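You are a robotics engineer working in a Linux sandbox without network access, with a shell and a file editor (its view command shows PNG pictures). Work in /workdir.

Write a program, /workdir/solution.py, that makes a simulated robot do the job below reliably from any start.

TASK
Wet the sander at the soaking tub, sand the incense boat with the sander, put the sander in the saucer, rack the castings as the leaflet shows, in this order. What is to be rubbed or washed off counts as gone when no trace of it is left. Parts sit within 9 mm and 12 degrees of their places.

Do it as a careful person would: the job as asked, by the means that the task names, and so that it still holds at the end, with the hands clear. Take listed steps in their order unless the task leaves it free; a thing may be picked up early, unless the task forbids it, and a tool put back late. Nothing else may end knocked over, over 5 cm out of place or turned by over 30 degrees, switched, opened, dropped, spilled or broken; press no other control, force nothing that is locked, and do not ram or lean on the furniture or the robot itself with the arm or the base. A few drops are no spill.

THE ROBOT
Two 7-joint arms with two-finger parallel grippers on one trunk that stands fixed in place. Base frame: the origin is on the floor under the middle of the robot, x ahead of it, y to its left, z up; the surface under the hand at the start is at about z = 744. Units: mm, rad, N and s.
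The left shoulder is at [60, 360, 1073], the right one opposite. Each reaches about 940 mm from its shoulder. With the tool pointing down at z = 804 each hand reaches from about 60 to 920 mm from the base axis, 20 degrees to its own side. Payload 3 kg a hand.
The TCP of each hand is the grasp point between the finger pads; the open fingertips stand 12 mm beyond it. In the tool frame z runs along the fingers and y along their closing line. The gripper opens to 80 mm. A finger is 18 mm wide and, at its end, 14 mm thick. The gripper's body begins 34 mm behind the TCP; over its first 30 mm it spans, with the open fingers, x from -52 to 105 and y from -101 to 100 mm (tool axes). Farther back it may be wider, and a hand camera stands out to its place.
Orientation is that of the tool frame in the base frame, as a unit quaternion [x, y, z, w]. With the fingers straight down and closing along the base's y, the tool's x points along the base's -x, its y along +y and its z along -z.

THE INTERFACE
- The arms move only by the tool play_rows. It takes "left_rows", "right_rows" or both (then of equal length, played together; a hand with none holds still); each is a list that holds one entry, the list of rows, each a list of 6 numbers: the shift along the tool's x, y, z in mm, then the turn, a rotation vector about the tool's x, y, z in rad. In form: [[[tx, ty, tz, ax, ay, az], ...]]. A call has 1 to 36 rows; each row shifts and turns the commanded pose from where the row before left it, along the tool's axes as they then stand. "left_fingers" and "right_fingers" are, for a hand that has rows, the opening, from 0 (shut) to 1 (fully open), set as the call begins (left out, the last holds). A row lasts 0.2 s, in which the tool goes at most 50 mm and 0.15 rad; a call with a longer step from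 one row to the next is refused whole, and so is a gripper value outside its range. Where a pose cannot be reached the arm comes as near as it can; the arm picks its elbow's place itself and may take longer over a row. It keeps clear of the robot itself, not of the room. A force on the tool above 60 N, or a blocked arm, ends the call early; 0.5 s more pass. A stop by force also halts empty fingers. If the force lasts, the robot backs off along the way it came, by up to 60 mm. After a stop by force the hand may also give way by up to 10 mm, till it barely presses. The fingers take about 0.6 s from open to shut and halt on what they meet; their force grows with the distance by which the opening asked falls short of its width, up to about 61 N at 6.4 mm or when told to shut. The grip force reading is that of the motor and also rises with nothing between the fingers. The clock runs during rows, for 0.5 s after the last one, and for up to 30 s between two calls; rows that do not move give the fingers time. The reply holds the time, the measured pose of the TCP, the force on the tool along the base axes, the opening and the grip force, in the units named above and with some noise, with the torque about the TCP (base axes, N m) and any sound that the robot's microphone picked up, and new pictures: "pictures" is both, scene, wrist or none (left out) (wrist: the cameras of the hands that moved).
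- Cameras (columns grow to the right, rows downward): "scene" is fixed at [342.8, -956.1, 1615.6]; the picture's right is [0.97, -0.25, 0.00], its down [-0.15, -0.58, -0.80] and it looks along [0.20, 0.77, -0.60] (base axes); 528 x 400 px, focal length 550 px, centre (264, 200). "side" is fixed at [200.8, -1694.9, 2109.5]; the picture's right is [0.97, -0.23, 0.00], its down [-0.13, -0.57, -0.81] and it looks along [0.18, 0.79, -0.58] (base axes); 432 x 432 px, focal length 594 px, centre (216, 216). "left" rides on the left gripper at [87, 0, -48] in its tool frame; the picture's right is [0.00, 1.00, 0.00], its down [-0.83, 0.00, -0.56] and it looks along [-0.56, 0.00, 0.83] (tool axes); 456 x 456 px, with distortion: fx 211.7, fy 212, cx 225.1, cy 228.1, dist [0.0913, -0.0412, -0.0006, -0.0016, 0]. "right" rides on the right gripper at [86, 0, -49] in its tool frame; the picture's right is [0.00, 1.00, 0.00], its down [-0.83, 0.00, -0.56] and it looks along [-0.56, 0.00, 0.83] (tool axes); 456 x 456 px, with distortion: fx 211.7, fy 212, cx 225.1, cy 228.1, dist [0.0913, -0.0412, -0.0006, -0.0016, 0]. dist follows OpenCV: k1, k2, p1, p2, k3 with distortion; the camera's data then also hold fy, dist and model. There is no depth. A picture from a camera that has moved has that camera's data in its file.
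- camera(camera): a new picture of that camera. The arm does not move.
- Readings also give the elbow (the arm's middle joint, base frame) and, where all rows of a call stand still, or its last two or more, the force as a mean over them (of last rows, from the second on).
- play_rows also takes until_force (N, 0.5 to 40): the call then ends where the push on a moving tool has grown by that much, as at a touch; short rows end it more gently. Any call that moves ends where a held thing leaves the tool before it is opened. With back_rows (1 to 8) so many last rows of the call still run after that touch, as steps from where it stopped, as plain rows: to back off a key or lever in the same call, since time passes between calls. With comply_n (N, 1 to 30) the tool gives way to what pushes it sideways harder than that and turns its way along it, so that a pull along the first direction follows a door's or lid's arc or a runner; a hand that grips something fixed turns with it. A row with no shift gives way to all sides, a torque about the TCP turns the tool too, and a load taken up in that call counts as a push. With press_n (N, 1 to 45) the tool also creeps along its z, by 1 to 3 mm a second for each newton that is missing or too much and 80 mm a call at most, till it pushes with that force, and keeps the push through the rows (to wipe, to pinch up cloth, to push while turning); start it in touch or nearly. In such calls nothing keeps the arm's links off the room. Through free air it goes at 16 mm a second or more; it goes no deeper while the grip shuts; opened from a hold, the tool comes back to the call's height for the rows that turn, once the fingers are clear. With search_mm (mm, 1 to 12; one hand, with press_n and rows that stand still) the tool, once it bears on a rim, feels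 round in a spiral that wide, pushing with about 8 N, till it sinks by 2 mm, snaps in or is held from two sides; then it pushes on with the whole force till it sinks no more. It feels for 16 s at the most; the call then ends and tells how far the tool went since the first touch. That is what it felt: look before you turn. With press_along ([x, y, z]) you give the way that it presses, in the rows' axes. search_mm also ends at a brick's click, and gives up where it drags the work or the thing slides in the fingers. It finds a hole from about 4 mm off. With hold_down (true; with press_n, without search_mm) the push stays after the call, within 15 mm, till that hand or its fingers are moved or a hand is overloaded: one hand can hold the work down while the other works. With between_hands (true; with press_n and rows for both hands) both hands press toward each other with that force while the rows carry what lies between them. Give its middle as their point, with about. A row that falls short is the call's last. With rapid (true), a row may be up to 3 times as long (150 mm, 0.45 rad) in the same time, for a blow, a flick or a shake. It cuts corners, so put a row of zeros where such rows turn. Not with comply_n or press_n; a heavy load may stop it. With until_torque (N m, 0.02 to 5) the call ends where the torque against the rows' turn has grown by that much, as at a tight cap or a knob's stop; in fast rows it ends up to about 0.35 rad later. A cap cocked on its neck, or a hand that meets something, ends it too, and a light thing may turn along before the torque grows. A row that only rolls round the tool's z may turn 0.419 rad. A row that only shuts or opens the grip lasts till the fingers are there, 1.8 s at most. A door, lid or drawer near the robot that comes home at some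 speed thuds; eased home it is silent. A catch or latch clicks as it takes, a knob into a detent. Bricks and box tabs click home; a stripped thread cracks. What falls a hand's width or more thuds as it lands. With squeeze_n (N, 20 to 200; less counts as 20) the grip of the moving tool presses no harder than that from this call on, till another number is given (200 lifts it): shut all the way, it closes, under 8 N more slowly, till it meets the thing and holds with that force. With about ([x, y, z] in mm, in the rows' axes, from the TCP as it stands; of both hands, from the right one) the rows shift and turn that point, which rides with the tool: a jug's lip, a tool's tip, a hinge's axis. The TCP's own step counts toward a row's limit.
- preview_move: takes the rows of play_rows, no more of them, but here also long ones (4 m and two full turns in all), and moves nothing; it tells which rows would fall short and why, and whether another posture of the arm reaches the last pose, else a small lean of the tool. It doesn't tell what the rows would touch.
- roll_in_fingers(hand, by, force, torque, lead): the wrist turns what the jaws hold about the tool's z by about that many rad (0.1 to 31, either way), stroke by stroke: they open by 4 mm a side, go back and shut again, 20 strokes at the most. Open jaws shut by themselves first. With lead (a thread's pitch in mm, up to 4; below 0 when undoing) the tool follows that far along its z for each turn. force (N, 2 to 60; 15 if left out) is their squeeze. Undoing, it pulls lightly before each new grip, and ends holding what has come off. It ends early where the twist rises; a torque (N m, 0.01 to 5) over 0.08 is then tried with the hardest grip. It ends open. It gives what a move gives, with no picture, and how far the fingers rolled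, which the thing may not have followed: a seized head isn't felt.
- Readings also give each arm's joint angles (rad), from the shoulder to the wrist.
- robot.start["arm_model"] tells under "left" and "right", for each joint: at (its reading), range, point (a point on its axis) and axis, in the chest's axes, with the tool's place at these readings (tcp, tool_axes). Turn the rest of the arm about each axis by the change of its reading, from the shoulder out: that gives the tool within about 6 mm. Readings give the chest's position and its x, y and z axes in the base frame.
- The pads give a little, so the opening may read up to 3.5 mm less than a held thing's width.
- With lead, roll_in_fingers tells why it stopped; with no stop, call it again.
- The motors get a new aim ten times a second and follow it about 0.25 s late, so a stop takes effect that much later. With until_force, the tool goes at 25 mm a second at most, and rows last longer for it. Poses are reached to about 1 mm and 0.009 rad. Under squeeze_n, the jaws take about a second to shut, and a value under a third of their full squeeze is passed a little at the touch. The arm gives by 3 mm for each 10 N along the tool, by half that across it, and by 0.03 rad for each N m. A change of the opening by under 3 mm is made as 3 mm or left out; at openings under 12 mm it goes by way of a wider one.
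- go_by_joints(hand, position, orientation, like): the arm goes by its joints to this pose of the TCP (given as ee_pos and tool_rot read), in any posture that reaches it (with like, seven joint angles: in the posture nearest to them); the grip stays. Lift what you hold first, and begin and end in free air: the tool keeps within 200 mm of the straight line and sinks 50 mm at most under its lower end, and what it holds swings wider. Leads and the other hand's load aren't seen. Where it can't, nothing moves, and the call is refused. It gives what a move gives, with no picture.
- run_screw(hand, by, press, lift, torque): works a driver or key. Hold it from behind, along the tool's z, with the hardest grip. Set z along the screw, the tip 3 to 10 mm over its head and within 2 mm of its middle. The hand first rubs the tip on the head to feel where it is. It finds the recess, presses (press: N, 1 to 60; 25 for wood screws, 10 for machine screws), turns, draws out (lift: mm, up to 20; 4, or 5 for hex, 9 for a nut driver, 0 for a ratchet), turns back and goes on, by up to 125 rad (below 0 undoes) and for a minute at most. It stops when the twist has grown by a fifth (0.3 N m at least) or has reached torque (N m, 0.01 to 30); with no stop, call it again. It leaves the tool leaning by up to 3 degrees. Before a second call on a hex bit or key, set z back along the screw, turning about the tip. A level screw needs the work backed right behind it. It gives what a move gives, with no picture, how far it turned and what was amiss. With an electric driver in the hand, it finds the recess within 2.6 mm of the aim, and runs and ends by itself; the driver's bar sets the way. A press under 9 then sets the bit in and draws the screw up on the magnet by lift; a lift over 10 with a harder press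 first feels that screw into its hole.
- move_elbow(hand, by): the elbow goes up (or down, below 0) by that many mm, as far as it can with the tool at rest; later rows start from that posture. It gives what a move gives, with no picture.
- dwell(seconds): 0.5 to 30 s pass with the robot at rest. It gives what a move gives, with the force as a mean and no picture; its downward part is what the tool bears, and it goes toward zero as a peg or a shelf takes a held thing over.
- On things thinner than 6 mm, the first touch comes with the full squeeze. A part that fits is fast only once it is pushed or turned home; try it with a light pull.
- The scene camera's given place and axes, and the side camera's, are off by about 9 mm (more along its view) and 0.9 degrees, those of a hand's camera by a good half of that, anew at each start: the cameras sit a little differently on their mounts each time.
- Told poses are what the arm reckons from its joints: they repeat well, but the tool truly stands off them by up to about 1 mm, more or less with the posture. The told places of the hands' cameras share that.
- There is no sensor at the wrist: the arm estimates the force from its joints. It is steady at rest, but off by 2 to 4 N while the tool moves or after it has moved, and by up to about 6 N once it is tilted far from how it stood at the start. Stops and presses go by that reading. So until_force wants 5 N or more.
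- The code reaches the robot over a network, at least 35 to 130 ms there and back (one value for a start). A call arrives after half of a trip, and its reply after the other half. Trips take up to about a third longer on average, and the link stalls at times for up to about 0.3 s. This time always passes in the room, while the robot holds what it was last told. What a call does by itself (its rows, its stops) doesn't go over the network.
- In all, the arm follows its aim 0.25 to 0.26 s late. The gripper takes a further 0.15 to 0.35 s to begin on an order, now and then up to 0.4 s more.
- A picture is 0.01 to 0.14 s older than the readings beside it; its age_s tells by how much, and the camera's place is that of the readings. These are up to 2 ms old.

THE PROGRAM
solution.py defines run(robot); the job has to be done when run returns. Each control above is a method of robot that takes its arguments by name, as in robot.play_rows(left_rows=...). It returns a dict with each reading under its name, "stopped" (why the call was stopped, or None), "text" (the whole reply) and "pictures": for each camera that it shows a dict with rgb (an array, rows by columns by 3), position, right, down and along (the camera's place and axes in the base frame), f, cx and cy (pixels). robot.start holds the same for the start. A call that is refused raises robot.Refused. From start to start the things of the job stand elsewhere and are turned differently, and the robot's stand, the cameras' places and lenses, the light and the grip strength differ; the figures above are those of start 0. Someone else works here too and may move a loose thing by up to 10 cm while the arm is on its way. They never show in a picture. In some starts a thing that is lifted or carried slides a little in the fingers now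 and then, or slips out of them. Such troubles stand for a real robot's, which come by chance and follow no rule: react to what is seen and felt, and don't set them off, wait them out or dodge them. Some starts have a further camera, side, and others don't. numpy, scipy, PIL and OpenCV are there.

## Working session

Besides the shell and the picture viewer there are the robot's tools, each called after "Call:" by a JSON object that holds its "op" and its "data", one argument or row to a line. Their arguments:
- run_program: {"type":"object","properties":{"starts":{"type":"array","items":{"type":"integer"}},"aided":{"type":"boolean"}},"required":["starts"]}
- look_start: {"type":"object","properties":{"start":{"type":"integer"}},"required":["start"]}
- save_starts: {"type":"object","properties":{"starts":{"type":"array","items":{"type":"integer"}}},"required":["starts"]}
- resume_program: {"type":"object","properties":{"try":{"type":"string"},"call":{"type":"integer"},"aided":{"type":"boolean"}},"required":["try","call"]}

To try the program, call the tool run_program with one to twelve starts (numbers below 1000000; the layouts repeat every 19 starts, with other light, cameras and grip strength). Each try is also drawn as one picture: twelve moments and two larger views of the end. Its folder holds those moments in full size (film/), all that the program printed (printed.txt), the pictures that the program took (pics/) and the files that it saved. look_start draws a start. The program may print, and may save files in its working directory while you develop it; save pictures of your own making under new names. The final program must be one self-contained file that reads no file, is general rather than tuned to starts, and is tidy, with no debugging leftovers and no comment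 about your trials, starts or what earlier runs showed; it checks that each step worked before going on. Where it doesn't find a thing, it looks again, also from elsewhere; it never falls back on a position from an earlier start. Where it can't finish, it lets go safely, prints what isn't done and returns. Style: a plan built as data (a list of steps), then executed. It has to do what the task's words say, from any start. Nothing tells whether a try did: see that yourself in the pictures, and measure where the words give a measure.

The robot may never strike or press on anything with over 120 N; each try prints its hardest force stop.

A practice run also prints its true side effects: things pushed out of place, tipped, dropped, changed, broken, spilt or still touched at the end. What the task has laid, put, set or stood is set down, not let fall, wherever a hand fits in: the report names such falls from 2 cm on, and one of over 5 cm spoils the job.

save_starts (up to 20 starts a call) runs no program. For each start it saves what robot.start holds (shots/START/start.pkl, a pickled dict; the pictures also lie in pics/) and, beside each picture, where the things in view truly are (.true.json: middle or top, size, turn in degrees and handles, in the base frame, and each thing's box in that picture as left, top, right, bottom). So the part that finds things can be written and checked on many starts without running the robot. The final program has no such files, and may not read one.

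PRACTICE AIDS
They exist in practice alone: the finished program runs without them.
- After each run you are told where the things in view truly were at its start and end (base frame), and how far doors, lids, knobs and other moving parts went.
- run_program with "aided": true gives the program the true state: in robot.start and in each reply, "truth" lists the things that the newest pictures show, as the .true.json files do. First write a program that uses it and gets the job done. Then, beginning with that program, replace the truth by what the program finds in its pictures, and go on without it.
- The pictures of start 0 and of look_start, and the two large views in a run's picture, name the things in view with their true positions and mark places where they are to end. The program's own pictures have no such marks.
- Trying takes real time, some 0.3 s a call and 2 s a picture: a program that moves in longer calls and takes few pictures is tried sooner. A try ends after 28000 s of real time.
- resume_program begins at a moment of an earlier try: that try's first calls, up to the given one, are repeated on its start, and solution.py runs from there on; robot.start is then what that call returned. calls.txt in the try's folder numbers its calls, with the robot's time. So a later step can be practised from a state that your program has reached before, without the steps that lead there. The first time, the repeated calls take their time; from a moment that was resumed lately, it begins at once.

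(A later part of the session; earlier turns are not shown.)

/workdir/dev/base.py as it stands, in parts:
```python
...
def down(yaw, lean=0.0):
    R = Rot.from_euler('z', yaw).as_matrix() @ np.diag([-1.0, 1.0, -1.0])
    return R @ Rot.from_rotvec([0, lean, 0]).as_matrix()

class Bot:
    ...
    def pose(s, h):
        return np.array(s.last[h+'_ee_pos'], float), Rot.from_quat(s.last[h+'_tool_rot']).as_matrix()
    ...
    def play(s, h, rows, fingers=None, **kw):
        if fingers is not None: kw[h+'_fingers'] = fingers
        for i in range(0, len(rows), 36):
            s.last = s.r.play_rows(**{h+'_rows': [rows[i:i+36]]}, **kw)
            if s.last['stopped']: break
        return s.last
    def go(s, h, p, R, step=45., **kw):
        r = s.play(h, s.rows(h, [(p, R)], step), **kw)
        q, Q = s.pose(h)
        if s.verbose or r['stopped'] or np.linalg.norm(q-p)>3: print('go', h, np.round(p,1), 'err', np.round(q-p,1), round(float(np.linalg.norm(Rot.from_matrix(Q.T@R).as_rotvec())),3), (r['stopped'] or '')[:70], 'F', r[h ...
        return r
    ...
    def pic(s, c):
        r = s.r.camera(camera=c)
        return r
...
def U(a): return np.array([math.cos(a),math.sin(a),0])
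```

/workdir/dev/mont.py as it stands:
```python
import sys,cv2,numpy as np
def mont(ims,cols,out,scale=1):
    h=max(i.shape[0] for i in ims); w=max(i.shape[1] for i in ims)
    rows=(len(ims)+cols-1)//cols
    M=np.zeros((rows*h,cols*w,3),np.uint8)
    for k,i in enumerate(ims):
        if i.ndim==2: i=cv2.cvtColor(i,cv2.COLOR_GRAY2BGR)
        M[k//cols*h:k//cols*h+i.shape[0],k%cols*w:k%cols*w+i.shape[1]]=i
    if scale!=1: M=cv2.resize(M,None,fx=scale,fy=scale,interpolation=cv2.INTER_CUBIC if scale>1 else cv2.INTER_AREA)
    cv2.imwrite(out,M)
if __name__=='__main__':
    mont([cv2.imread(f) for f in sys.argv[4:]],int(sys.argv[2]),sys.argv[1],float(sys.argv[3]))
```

View /workdir/view/m1.png

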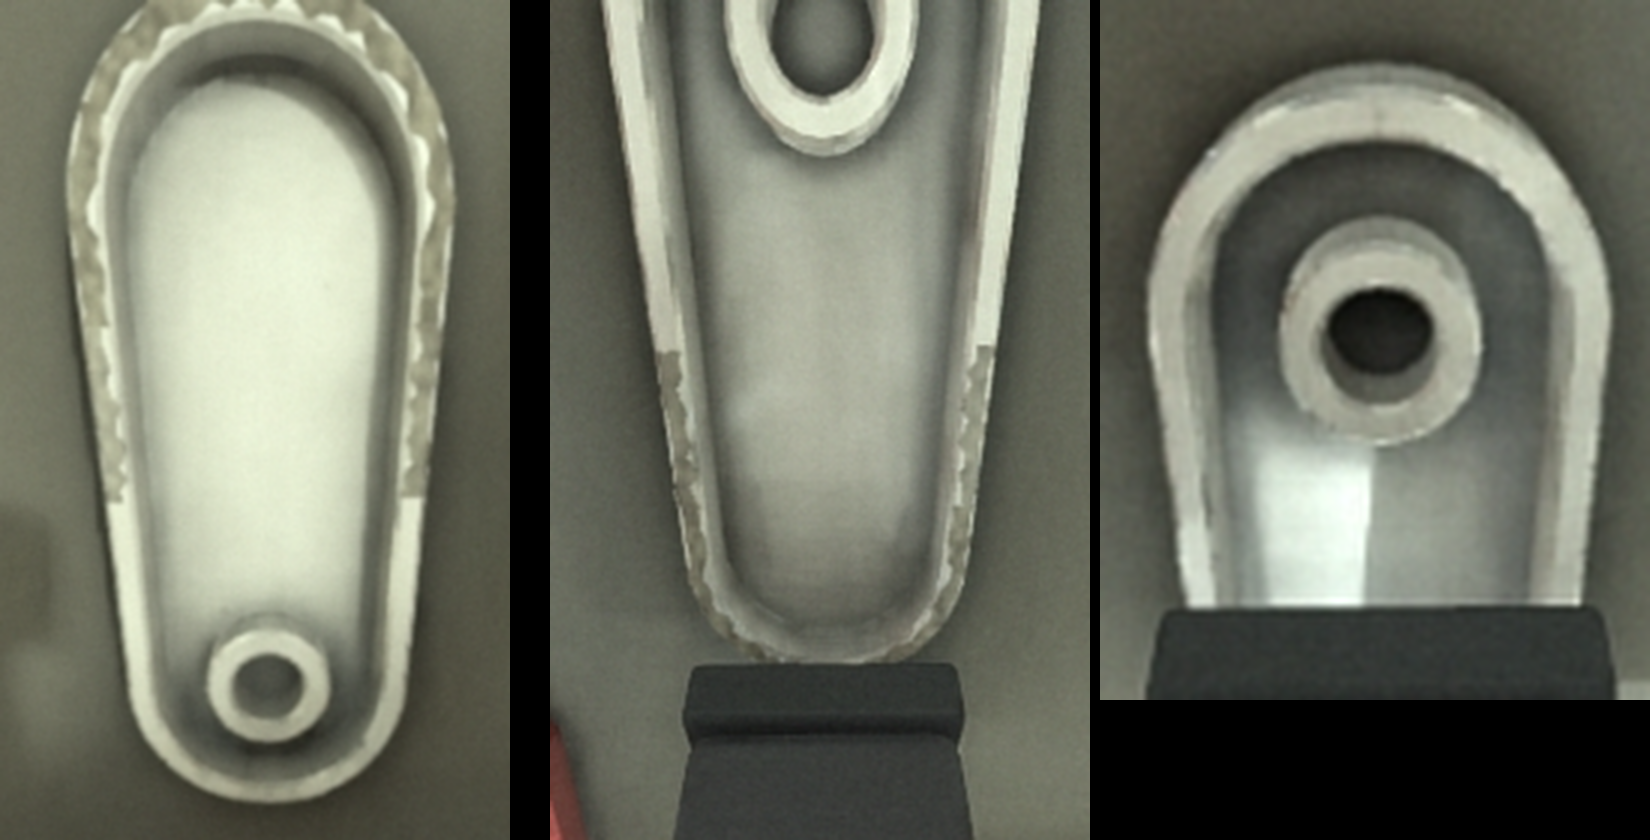

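```bash
cd /workdir; cat dev/base.py - > solution.py <<'E'
import pickle
def run(robot):
    b = Bot(robot); out=[]; rad=math.radians
    th={}
    for t in robot.start['truth']:
        if 'centre' in t: th[t['name']]=np.array(t['centre'])
    T=th['sander'][2]-20
    def shot(h,tag):
        b.play(h,Z); r=b.pic(h)
        for t in r['truth']:
            if 'centre' in t: th[t['name']]=np.array(t['centre'])
        out.append(dict(tag=tag,hand=h,pic=r['pictures'][h],read={k:v for k,v in b.last.items() if k not in('pictures','truth','text')},truth=r['truth']))
    park={'left':[330,430,1120],'right':[330,-430,1120]}
    b.go('right',park['right'],down(0))
    for h,s in (('left',1),('right',-1)):
        S=np.array([60,360*s,0])
        b.go(h,[560,220*s-40,1090],down(0,rad(15))); shot(h,'wide')
        mid=(th['sander']+th['incense boat'])/2
        tgt=(mid+th['soaking tub' if s>0 else 'peg drainer'])/2
        az=math.atan2(*(tgt-S)[1::-1])
        def at(p,yaw,lean,tag):
            d=(p-S)[:2]; lim=770-207*math.sin(lean)-(p[2]>1000)*30
            if np.linalg.norm(d)>lim: p[:2]=S[:2]+d/np.linalg.norm(d)*lim
            b.go(h,p,down(yaw,lean)); shot(h,tag)
        for dy,lean,z in ((-75,0,240),(0,25,220),(0,-15,200),(75,0,240)):
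            yaw=az*.5+rad(dy); R=down(yaw,rad(lean))
            p=np.array([tgt[0]-30,tgt[1],T+z])-U(yaw)*(z*math.tan(rad(5-lean)))*(1 if lean<=0 else 0.3)
            at(p,yaw,rad(lean),'cal')
        for n in (['soaking tub','cube pot','sander','incense boat'] if s>0 else ['sander','incense boat','saucer','peg drainer']):
            c=th[n]; yaw=math.atan2(*(c-S)[1::-1])
            at(np.array([c[0],c[1],T+(190 if n=='soaking tub' else 130)])-U(yaw)*10,yaw,rad(8),n)
        if s<0:
            c=th['peg drainer']
            at(np.array([c[0]-20,c[1]-20,T+130]),rad(90),0,'peg drainer')
            at(np.array([c[0]-20,c[1]-20,T+140]),0,0,'peg drainer')
        b.go(h,b.pose(h)[0]+[-60,0,130],b.pose(h)[1])
        b.go(h,park[h],down(0))
    pickle.dump(dict(start=robot.start,views=out),open('data.pkl','wb'))
E
```

```text
(no output)
```

Call:
{"op": "run_program", "data": {
  "starts": [1,3,4,6,12,16],
  "aided": true
}}

```text
start 1: the program ran to its end; ended at 73 s after 65 calls; force stops 0; side effects: none; picture: runs/009_start1/film.png
truly, at the start (base frame, mm): sander middle [493.0, -41.0, 764.0], turned 56.0 degrees; soaking tub middle [569.0, 205.0, 786.0], turned 92.0 degrees; incense boat middle [624.0, -93.0, 754.0], turned -26.0 degrees; saucer top [479.0, -272.0, 748.0], turned 89.0 degrees; peg drainer middle [668.0, -370.0, 780.0], turned 2.0 degrees; taper pot middle [632.0, 155.0, 782.0], turned 92.0 degrees; taper pot middle [619.0, 267.0, 782.0], turned 92.0 degrees; cube pot middle [507.0, 254.0, 770.0], turned 92.0 degrees; six-sided pot middle [520.0, 142.0, 775.0], turned 92.0 degrees; saucer middle [479.0, -272.0, 752.0], turned -91.0 degrees; liner flask middle [616.0, -552.0, 798.0], turned -88.0 degrees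; soap pump middle [707.0, -590.0, 806.0], turned -88.0 degrees; pump stand middle [717.0, -589.0, 783.0], turned -88.0 degrees; dispenser sleeve middle [618.0, -637.0, 787.0], turned -88.0 degrees; soap holder middle [513.0, -615.0, 756.0], turned -88.0 degrees; drainer leaflet middle [862.0, -39.0, 877.0], turned -85.0 degrees
truly, at the end (base frame, mm): sander middle [493.0, -41.0, 764.0], turned 56.0 degrees; soaking tub middle [569.0, 205.0, 786.0], turned 92.0 degrees; incense boat middle [624.0, -93.0, 754.0], turned -26.0 degrees; saucer top [479.0, -272.0, 748.0], turned 89.0 degrees; peg drainer middle [668.0, -370.0, 780.0], turned 2.0 degrees; taper pot middle [632.0, 155.0, 782.0], turned 92.0 degrees; taper pot middle [619.0, 267.0, 782.0], turned 92.0 degrees; cube pot middle [507.0, 254.0, 770.0], turned 92.0 degrees; six-sided pot middle [520.0, 142.0, 775.0], turned 92.0 degrees; saucer middle [479.0, -272.0, 752.0], turned -91.0 degrees

start 3: the program ran to its end; ended at 72 s after 65 calls; force stops 0; side effects: none; picture: runs/009_start3/film.png
truly, at the start (base frame, mm): sander middle [635.0, -33.0, 751.0], turned 174.0 degrees; soaking tub middle [730.0, 203.0, 773.0], turned 99.0 degrees; incense boat middle [807.0, -54.0, 741.0], turned 34.0 degrees; saucer top [646.0, -235.0, 735.0], turned 86.0 degrees; peg drainer middle [833.0, -339.0, 767.0], turned -91.0 degrees; taper pot middle [799.0, 162.0, 769.0], turned 99.0 degrees; taper pot middle [772.0, 271.0, 769.0], turned 99.0 degrees; cube pot middle [662.0, 244.0, 757.0], turned 99.0 degrees; six-sided pot middle [689.0, 134.0, 762.0], turned 99.0 degrees; saucer middle [646.0, -235.0, 739.0], turned -94.0 degrees
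truly, at the end (base frame, mm): sander middle [635.0, -33.0, 751.0], turned 174.0 degrees; soaking tub middle [730.0, 203.0, 773.0], turned 99.0 degrees; incense boat middle [807.0, -54.0, 741.0], turned 34.0 degrees; saucer top [646.0, -235.0, 735.0], turned 86.0 degrees; peg drainer middle [833.0, -339.0, 767.0], turned -91.0 degrees; taper pot middle [799.0, 162.0, 769.0], turned 99.0 degrees; taper pot middle [772.0, 271.0, 769.0], turned 99.0 degrees; cube pot middle [662.0, 244.0, 757.0], turned 99.0 degrees; six-sided pot middle [689.0, 134.0, 762.0], turned 99.0 degrees
go right [ 330 -430 1120] err [-0.2  1.7  3.2] 0.003  F [0.2, 0.5, 0.2] t 72.0

start 4: the program ran to its end; ended at 71 s after 65 calls; force stops 0; side effects: none; picture: runs/009_start4/film.png
truly, at the start (base frame, mm): sander middle [488.0, -177.0, 765.0], turned -151.0 degrees; soaking tub middle [616.0, 29.0, 786.0], turned 80.0 degrees; incense boat middle [610.0, -226.0, 755.0], turned 136.0 degrees; saucer top [379.0, -380.0, 748.0], turned 85.0 degrees; peg drainer middle [580.0, -460.0, 781.0], turned -107.0 degrees; taper pot middle [667.0, -33.0, 783.0], turned 80.0 degrees; taper pot middle [677.0, 80.0, 783.0], turned 80.0 degrees; cube pot middle [565.0, 90.0, 771.0], turned 80.0 degrees; six-sided pot middle [555.0, -23.0, 776.0], turned 80.0 degrees; saucer middle [379.0, -380.0, 753.0], turned -95.0 degrees; liner flask middle [472.0, -688.0, 799.0], turned -102.0 degrees; soap pump middle [552.0, -745.0, 807.0], turned -102.0 degrees; pump stand middle [561.0, -747.0, 784.0], turned -102.0 degrees; drainer leaflet middle [842.0, -256.0, 878.0], turned -102.0 degrees; dispenser sleeve middle [454.0, -771.0, 787.0], turned -102.0 degrees; soap holder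 middle [357.0, -725.0, 757.0], turned -102.0 degrees
truly, at the end (base frame, mm): sander middle [488.0, -177.0, 765.0], turned -151.0 degrees; soaking tub middle [616.0, 29.0, 786.0], turned 80.0 degrees; incense boat middle [610.0, -226.0, 755.0], turned 136.0 degrees; saucer top [379.0, -380.0, 748.0], turned 85.0 degrees; peg drainer middle [580.0, -460.0, 781.0], turned -107.0 degrees; taper pot middle [667.0, -33.0, 783.0], turned 80.0 degrees; taper pot middle [677.0, 80.0, 783.0], turned 80.0 degrees; cube pot middle [565.0, 90.0, 771.0], turned 80.0 degrees; six-sided pot middle [555.0, -23.0, 776.0], turned 80.0 degrees; saucer middle [379.0, -380.0, 753.0], turned -95.0 degrees; liner flask middle [472.0, -688.0, 799.0], turned -102.0 degrees

start 6: the program ran to its end; ended at 72 s after 65 calls; force stops 0; side effects: none; picture: runs/009_start6/film.png
truly, at the start (base frame, mm): sander middle [595.0, 23.0, 769.0], turned 112.0 degrees; soaking tub middle [540.0, 289.0, 790.0], turned 99.0 degrees; incense boat middle [724.0, 54.0, 759.0], turned -98.0 degrees; saucer top [548.0, -144.0, 752.0], turned 101.0 degrees; peg drainer middle [727.0, -172.0, 785.0], turned -75.0 degrees; taper pot middle [609.0, 247.0, 787.0], turned 99.0 degrees; taper pot middle [582.0, 357.0, 787.0], turned 99.0 degrees; cube pot middle [472.0, 330.0, 775.0], turned 99.0 degrees; six-sided pot middle [499.0, 220.0, 780.0], turned 99.0 degrees; saucer middle [548.0, -144.0, 757.0], turned -79.0 degrees; liner flask middle [719.0, -437.0, 803.0], turned -78.0 degrees
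truly, at the end (base frame, mm): sander middle [595.0, 23.0, 769.0], turned 112.0 degrees; soaking tub middle [540.0, 289.0, 790.0], turned 99.0 degrees; incense boat middle [724.0, 54.0, 759.0], turned -98.0 degrees; saucer top [548.0, -144.0, 752.0], turned 101.0 degrees; peg drainer middle [727.0, -172.0, 785.0], turned -75.0 degrees; taper pot middle [609.0, 247.0, 787.0], turned 99.0 degrees; taper pot middle [582.0, 357.0, 787.0], turned 99.0 degrees; cube pot middle [472.0, 330.0, 775.0], turned 99.0 degrees; six-sided pot middle [499.0, 220.0, 780.0], turned 99.0 degrees

start 12: the program ran to its end; ended at 73 s after 65 calls; force stops 0; side effects: none; picture: runs/009_start12/film.png
truly, at the start (base frame, mm): sander middle [565.0, 59.0, 763.0], turned 154.0 degrees; soaking tub middle [577.0, 409.0, 784.0], turned 105.0 degrees; incense boat middle [683.0, 198.0, 753.0], turned 0.0 degrees; saucer top [589.0, -70.0, 746.0], turned 91.0 degrees; peg drainer middle [783.0, -74.0, 779.0], turned -84.0 degrees; taper pot middle [650.0, 375.0, 781.0], turned 105.0 degrees; taper pot middle [611.0, 481.0, 781.0], turned 105.0 degrees; cube pot middle [505.0, 443.0, 769.0], turned 105.0 degrees; six-sided pot middle [543.0, 336.0, 774.0], turned 105.0 degrees; saucer middle [589.0, -70.0, 751.0], turned -89.0 degrees; liner flask middle [797.0, -318.0, 797.0], turned -75.0 degrees; soap pump middle [894.0, -333.0, 805.0], turned -75.0 degrees; soap holder middle [711.0, -403.0, 755.0], turned -75.0 degrees
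truly, at the end (base frame, mm): sander middle [565.0, 59.0, 763.0], turned 154.0 degrees; soaking tub middle [577.0, 409.0, 784.0], turned 105.0 degrees; incense boat middle [683.0, 198.0, 753.0], turned 0.0 degrees; saucer top [589.0, -70.0, 746.0], turned 91.0 degrees; peg drainer middle [783.0, -74.0, 779.0], turned -84.0 degrees; taper pot middle [650.0, 375.0, 781.0], turned 105.0 degrees; taper pot middle [611.0, 481.0, 781.0], turned 105.0 degrees; cube pot middle [505.0, 443.0, 769.0], turned 105.0 degrees; six-sided pot middle [543.0, 336.0, 774.0], turned 105.0 degrees

start 16: the program ran to its end; ended at 76 s after 65 calls; force stops 0; side effects: none; picture: runs/009_start16/film.png
truly, at the start (base frame, mm): sander middle [609.0, -61.0, 762.0], turned 35.0 degrees; soaking tub middle [621.0, 194.0, 783.0], turned 94.0 degrees; incense boat middle [788.0, -33.0, 752.0], turned -73.0 degrees; saucer top [546.0, -244.0, 745.0], turned 99.0 degrees; peg drainer middle [733.0, -296.0, 778.0], turned -99.0 degrees; taper pot middle [686.0, 147.0, 780.0], turned 94.0 degrees; taper pot middle [667.0, 259.0, 780.0], turned 94.0 degrees; cube pot middle [556.0, 241.0, 768.0], turned 94.0 degrees; six-sided pot middle [574.0, 129.0, 773.0], turned 94.0 degrees; saucer middle [546.0, -244.0, 750.0], turned -81.0 degrees; liner flask middle [719.0, -552.0, 796.0], turned -86.0 degrees; drainer leaflet middle [944.0, -23.0, 874.0], turned -87.0 degrees; soap pump middle [812.0, -586.0, 804.0], turned -86.0 degrees
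truly, at the end (base frame, mm): sander middle [609.0, -61.0, 762.0], turned 35.0 degrees; soaking tub middle [621.0, 194.0, 783.0], turned 94.0 degrees; incense boat middle [788.0, -33.0, 752.0], turned -73.0 degrees; saucer top [546.0, -244.0, 745.0], turned 99.0 degrees; peg drainer middle [733.0, -296.0, 778.0], turned -99.0 degrees; taper pot middle [686.0, 147.0, 780.0], turned 94.0 degrees; taper pot middle [667.0, 259.0, 780.0], turned 94.0 degrees; cube pot middle [556.0, 241.0, 768.0], turned 94.0 degrees; six-sided pot middle [574.0, 129.0, 773.0], turned 94.0 degrees
```

```bash
cd /workdir; cat > dev/sift.py <<'E'
import pickle,sys,numpy as np,cv2,itertools
from scipy.spatial.transform import Rotation as Rot
from scipy.optimize import least_squares
np.set_printoptions(precision=2,suppress=True,linewidth=170)
def Kof(c): return np.array([[c['f'],0,c['cx']],[0,c['fy'],c['cy']],[0,0,1]])
def pose(c,m):
    C=np.array([c['right'],c['down'],c['along']]).T
    return c['position']+C@m[:3], C@Rot.from_rotvec(m[3:6]/1000).as_matrix()
def calib(views,intr=False):
    sift=cv2.SIFT_create(contrastThreshold=0.02); F=[]
    for v in views:
        g=cv2.cvtColor(v['pic']['rgb'],cv2.COLOR_RGB2GRAY); mask=np.zeros_like(g); mask[:280]=255; mask[:400,150:300]=255
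        k,d=sift.detectAndCompute(g,mask); F.append((np.array([p.pt for p in k])-0.25,d))
    def ray(i,uv,m):
        c=views[i]['pic']; K=Kof(c); D=np.array(c['dist'])
        if len(m)>6: K[0,0]+=m[6]; K[1,1]+=m[6]; K[0,2]+=m[7]; K[1,2]+=m[8]; D[0]+=m[9]/100
        x=cv2.undistortPoints(uv[:,None].astype(float),K,D)[:,0]; x=np.c_[x,np.ones(len(x))]
        p,C=pose(c,m); return p,(x/np.linalg.norm(x,axis=1)[:,None])@C.T
    def err(i,j,a,b,m):
        p,r=ray(i,a,m); q,s=ray(j,b,m); t=q-p
        n1=np.cross(t,r); n2=np.cross(t,s)
        return 212*(n1*s).sum(1)/np.sqrt((n1**2).sum(1)+(n2**2).sum(1))
    M=[]
    for i,j in itertools.combinations(range(len(views)),2):
        mm=[a for a,b in cv2.BFMatcher().knnMatch(F[i][1],F[j][1],k=2) if a.distance<0.75*b.distance]
        if not mm: continue
        a=F[i][0][[x.queryIdx for x in mm]]; b=F[j][0][[x.trainIdx for x in mm]]
        k=abs(err(i,j,a,b,np.zeros(6)))<8
        if k.any(): M.append((i,j,a[k],b[k]))
    n=10 if intr else 6
    f=lambda m: np.concatenate([err(*x,m) for x in M]+[m[:6]/np.array([4,4,4,8,8,8])*.3])
    r=least_squares(f,np.zeros(n),loss='soft_l1',f_scale=1); r=least_squares(f,r.x,loss='cauchy',f_scale=0.4)
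    sd=np.sqrt(np.diag(np.linalg.inv(r.jac.T@r.jac)))*0.3
    return r.x,len(r.fun),np.median(abs(r.fun)),sd
if __name__=='__main__':
    out={}
    for s in (1,3,4,6,12,16):
        D=pickle.load(open(f'runs/009_start{s}/data.pkl','rb'))
        for h in ('left','right'):
            V=[v for v in D['views'] if v['hand']==h]
            o=np.array([Rot.from_quat(v['read'][h+'_tool_rot']).as_matrix().T@(v['pic']['position']-v['read'][h+'_ee_pos']) for v in V])
            r=calib(V); out[s,h]=r[0]
            print(s,h,o.mean(0),o.std(0),*r); print('     5 views',*calib(V[:5])[:2],' intr',calib(V,True)[0][6:])
    pickle.dump(out,open('dev/mounts.pkl','wb'))
E
python3 dev/sift.py
```

```text
1 left [ 86.27   1.2  -49.61] [0.15 0.17 0.25] [ 0.74 -1.86  6.1   4.68  3.12  5.2 ] 455 0.34282245954957824 [0.18 0.3  0.42 0.63 0.57 0.62]
     5 views [ 0.74 -1.6   6.65  5.04  2.35  7.25] 204  intr [ 0.49 -0.17 -0.12 -0.02]
1 right [ 84.64  -0.47 -47.31] [0.14 0.19 0.12] [ 4.13  1.07 -2.76  0.5   6.54  5.47] 533 0.3865604777654874 [0.19 0.3  0.33 0.66 0.55 0.63]
     5 views [ 3.9   1.48 -1.81  1.43  7.25  4.63] 270  intr [ 1.82 -0.13 -0.09 -0.38]
3 left [ 86.24   1.18 -49.53] [0.12 0.07 0.14] [ 4.5   2.04 -1.88 -1.5   0.98 -2.92] 532 0.25245907636167525 [0.13 0.21 0.29 0.5  0.41 0.61]
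     5 views [ 4.44  2.   -2.   -1.34  1.07 -3.27] 240  intr [ 0.   -0.22 -0.77 -0.06]
3 right [ 84.66  -0.49 -47.33] [0.12 0.2  0.24] [ 0.62  4.7  -0.23 -7.73 -5.77 -6.94] 407 0.454124037022074 [0.28 0.3  0.45 0.57 0.65 0.64]
     5 views [ 1.13  3.67  2.36 -8.74 -6.22 -8.51] 196  intr [-0.14 -0.44  0.11 -0.13]
4 left [ 86.22   1.31 -49.58] [0.14 0.13 0.11] [ 1.65  3.91  8.5  -1.4  -5.68 -2.56] 415 0.33064864552339357 [0.15 0.25 0.27 0.88 0.53 0.65]
     5 views [ 0.65  4.79  7.07  0.66 -3.13 -0.5 ] 120  intr [ 0.19  0.14  0.35 -0.27]
4 right [ 84.58  -0.45 -47.38] [0.18 0.21 0.19] [-2.96 -1.73  9.3   8.34  5.65  6.03] 596 0.4451081807079752 [0.18 0.26 0.35 0.56 0.48 0.58]
     5 views [-4.54 -0.65 10.23 10.87 10.23  4.89] 273  intr [ 0.43 -0.5   0.13 -0.08]
6 left [ 86.27   1.22 -49.62] [0.12 0.17 0.08] [ -2.77  -2.91   6.5  -17.73   5.62  -8.54] 542 0.48093683270352583 [0.19 0.31 0.38 0.67 0.54 0.66]
     5 views [ -2.43  -3.06   6.52 -17.88   0.02   4.69] 272  intr [ 0.06  0.5   0.42 -0.43]
6 right [ 84.63  -0.39 -47.29] [0.13 0.14 0.14] [-0.61 -0.33  9.55  5.4   9.63  5.51] 492 0.3712590982928159 [0.15 0.24 0.24 0.72 0.49 0.58]
     5 views [-0.81  0.43  9.61  8.09  9.64  7.42] 188  intr [ 0.61  0.01 -0.52  0.12]
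12 left [ 86.25   1.12 -49.59] [0.22 0.21 0.13] [-0.56 -8.36  8.6  -2.46  2.33  3.05] 340 0.42109746165928785 [0.41 0.48 0.6  0.89 0.91 1.06]
     5 views [ -2.09 -10.11   6.8   -7.35   6.55  -0.14] 191  intr [-0.14  0.65  1.57 -0.78]
12 right [ 82.23  -0.46 -43.98] [0.18 0.15 0.11] [ -2.11   2.19 -18.6    2.72  -1.92  12.09] 587 0.34766188063293 [0.17 0.26 0.2  0.79 0.53 0.46]
     5 views [ -2.05   2.66 -18.61   4.49  -2.31  13.56] 186  intr [-0.31 -0.27 -0.96  0.04]
16 left [ 86.2    1.16 -49.61] [0.12 0.14 0.14] [ 0.58  3.29 -1.29 -2.84  0.69  1.83] 605 0.3202756317580611 [0.16 0.27 0.34 0.55 0.51 0.62]
     5 views [ 0.21  3.88 -1.12 -2.05  1.88  0.36] 240  intr [ 0.14 -0.02 -0.9   0.12]
16 right [ 85.18  -0.43 -46.88] [0.14 0.18 0.19] [  1.67   7.04  -0.82 -11.44  -1.94  -1.44] 643 0.45199090073436593 [0.2  0.26 0.27 0.56 0.54 0.61]
     5 views [  1.69   7.2    0.47 -11.86  -1.19  -3.57] 283  intr [ 1.61 -0.35  0.07 -0.26]
```

```bash
cd /workdir; cat > dev/meas.py <<'E'
import sys; sys.path.insert(0,'/workdir/dev')
from sift import *
from mont import mont
MO=pickle.load(open('dev/mounts.pkl','rb'))
def load(s): return pickle.load(open(f'runs/009_start{s}/data.pkl','rb'))
def frame(D,name):
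    for t in D['start']['truth']:
        if t['name']==name and 'centre' in t:
            return np.array([*t['centre'][:2],t['foot_top_z'][0]]),Rot.from_euler('z',t['yaw'],degrees=True).as_matrix()
def rect(s,v,name,z,hx,hy,k,D,grid=20):
    p,R=frame(D,name); c=v['pic']; q,C=pose(c,MO[s,v['hand']])
    xs,ys=np.meshgrid(np.arange(-hx,hx,1/k),np.arange(hy,-hy,-1/k))
    P=p+np.stack([xs,ys,0*xs+z],-1).reshape(-1,3)@R.T
    uv=cv2.projectPoints((P-q)@C,np.zeros(3),np.zeros(3),Kof(c),c['dist'])[0].reshape(*xs.shape,2).astype(np.float32)
    im=cv2.remap(c['rgb'][...,::-1],uv[...,0],uv[...,1],cv2.INTER_CUBIC)
    im=(255*(im/255.)**.7).astype(np.uint8)
    for x in range(-(hx-1)//grid*grid+grid,hx,grid): im[::5,int((x+hx)*k)]=(0,0,255) if x else (0,255,0)
    for y in range(-(hy-1)//grid*grid+grid,hy,grid): im[int((hy-y)*k),::5]=(0,0,255) if y else (0,255,0)
    return im
if __name__=='__main__':
    s=16; D=load(s); V=[v for v in D['views'] if v['tag']=='peg drainer']
    mont([rect(s,V[2],'peg drainer',20,145,105,5,D),rect(s,V[1],'peg drainer',20,145,105,5,D)],2,'view/m1.png')
    g=lambda tag,h:[v for v in D['views'] if v['tag']==tag and v['hand']==h][0]
    mont([rect(s,g('incense boat','right'),'incense boat',20,70,45,4,D,10),rect(s,g('saucer','right'),'saucer',16,70,45,4,D,10),rect(s,g('sander','left'),'sander',40,70,45,4,D,10),
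      rect(s,g('cube pot','left'),'cube pot',44,70,45,4,D,10),rect(s,g('cube pot','left'),'six-sided pot',54,70,45,4,D,10),rect(s,g('soaking tub','left'),'taper pot',68,70,45,4,D,10)],3,'view/m2.png')
E
python3 dev/meas.py
```

```text
(no output)
```

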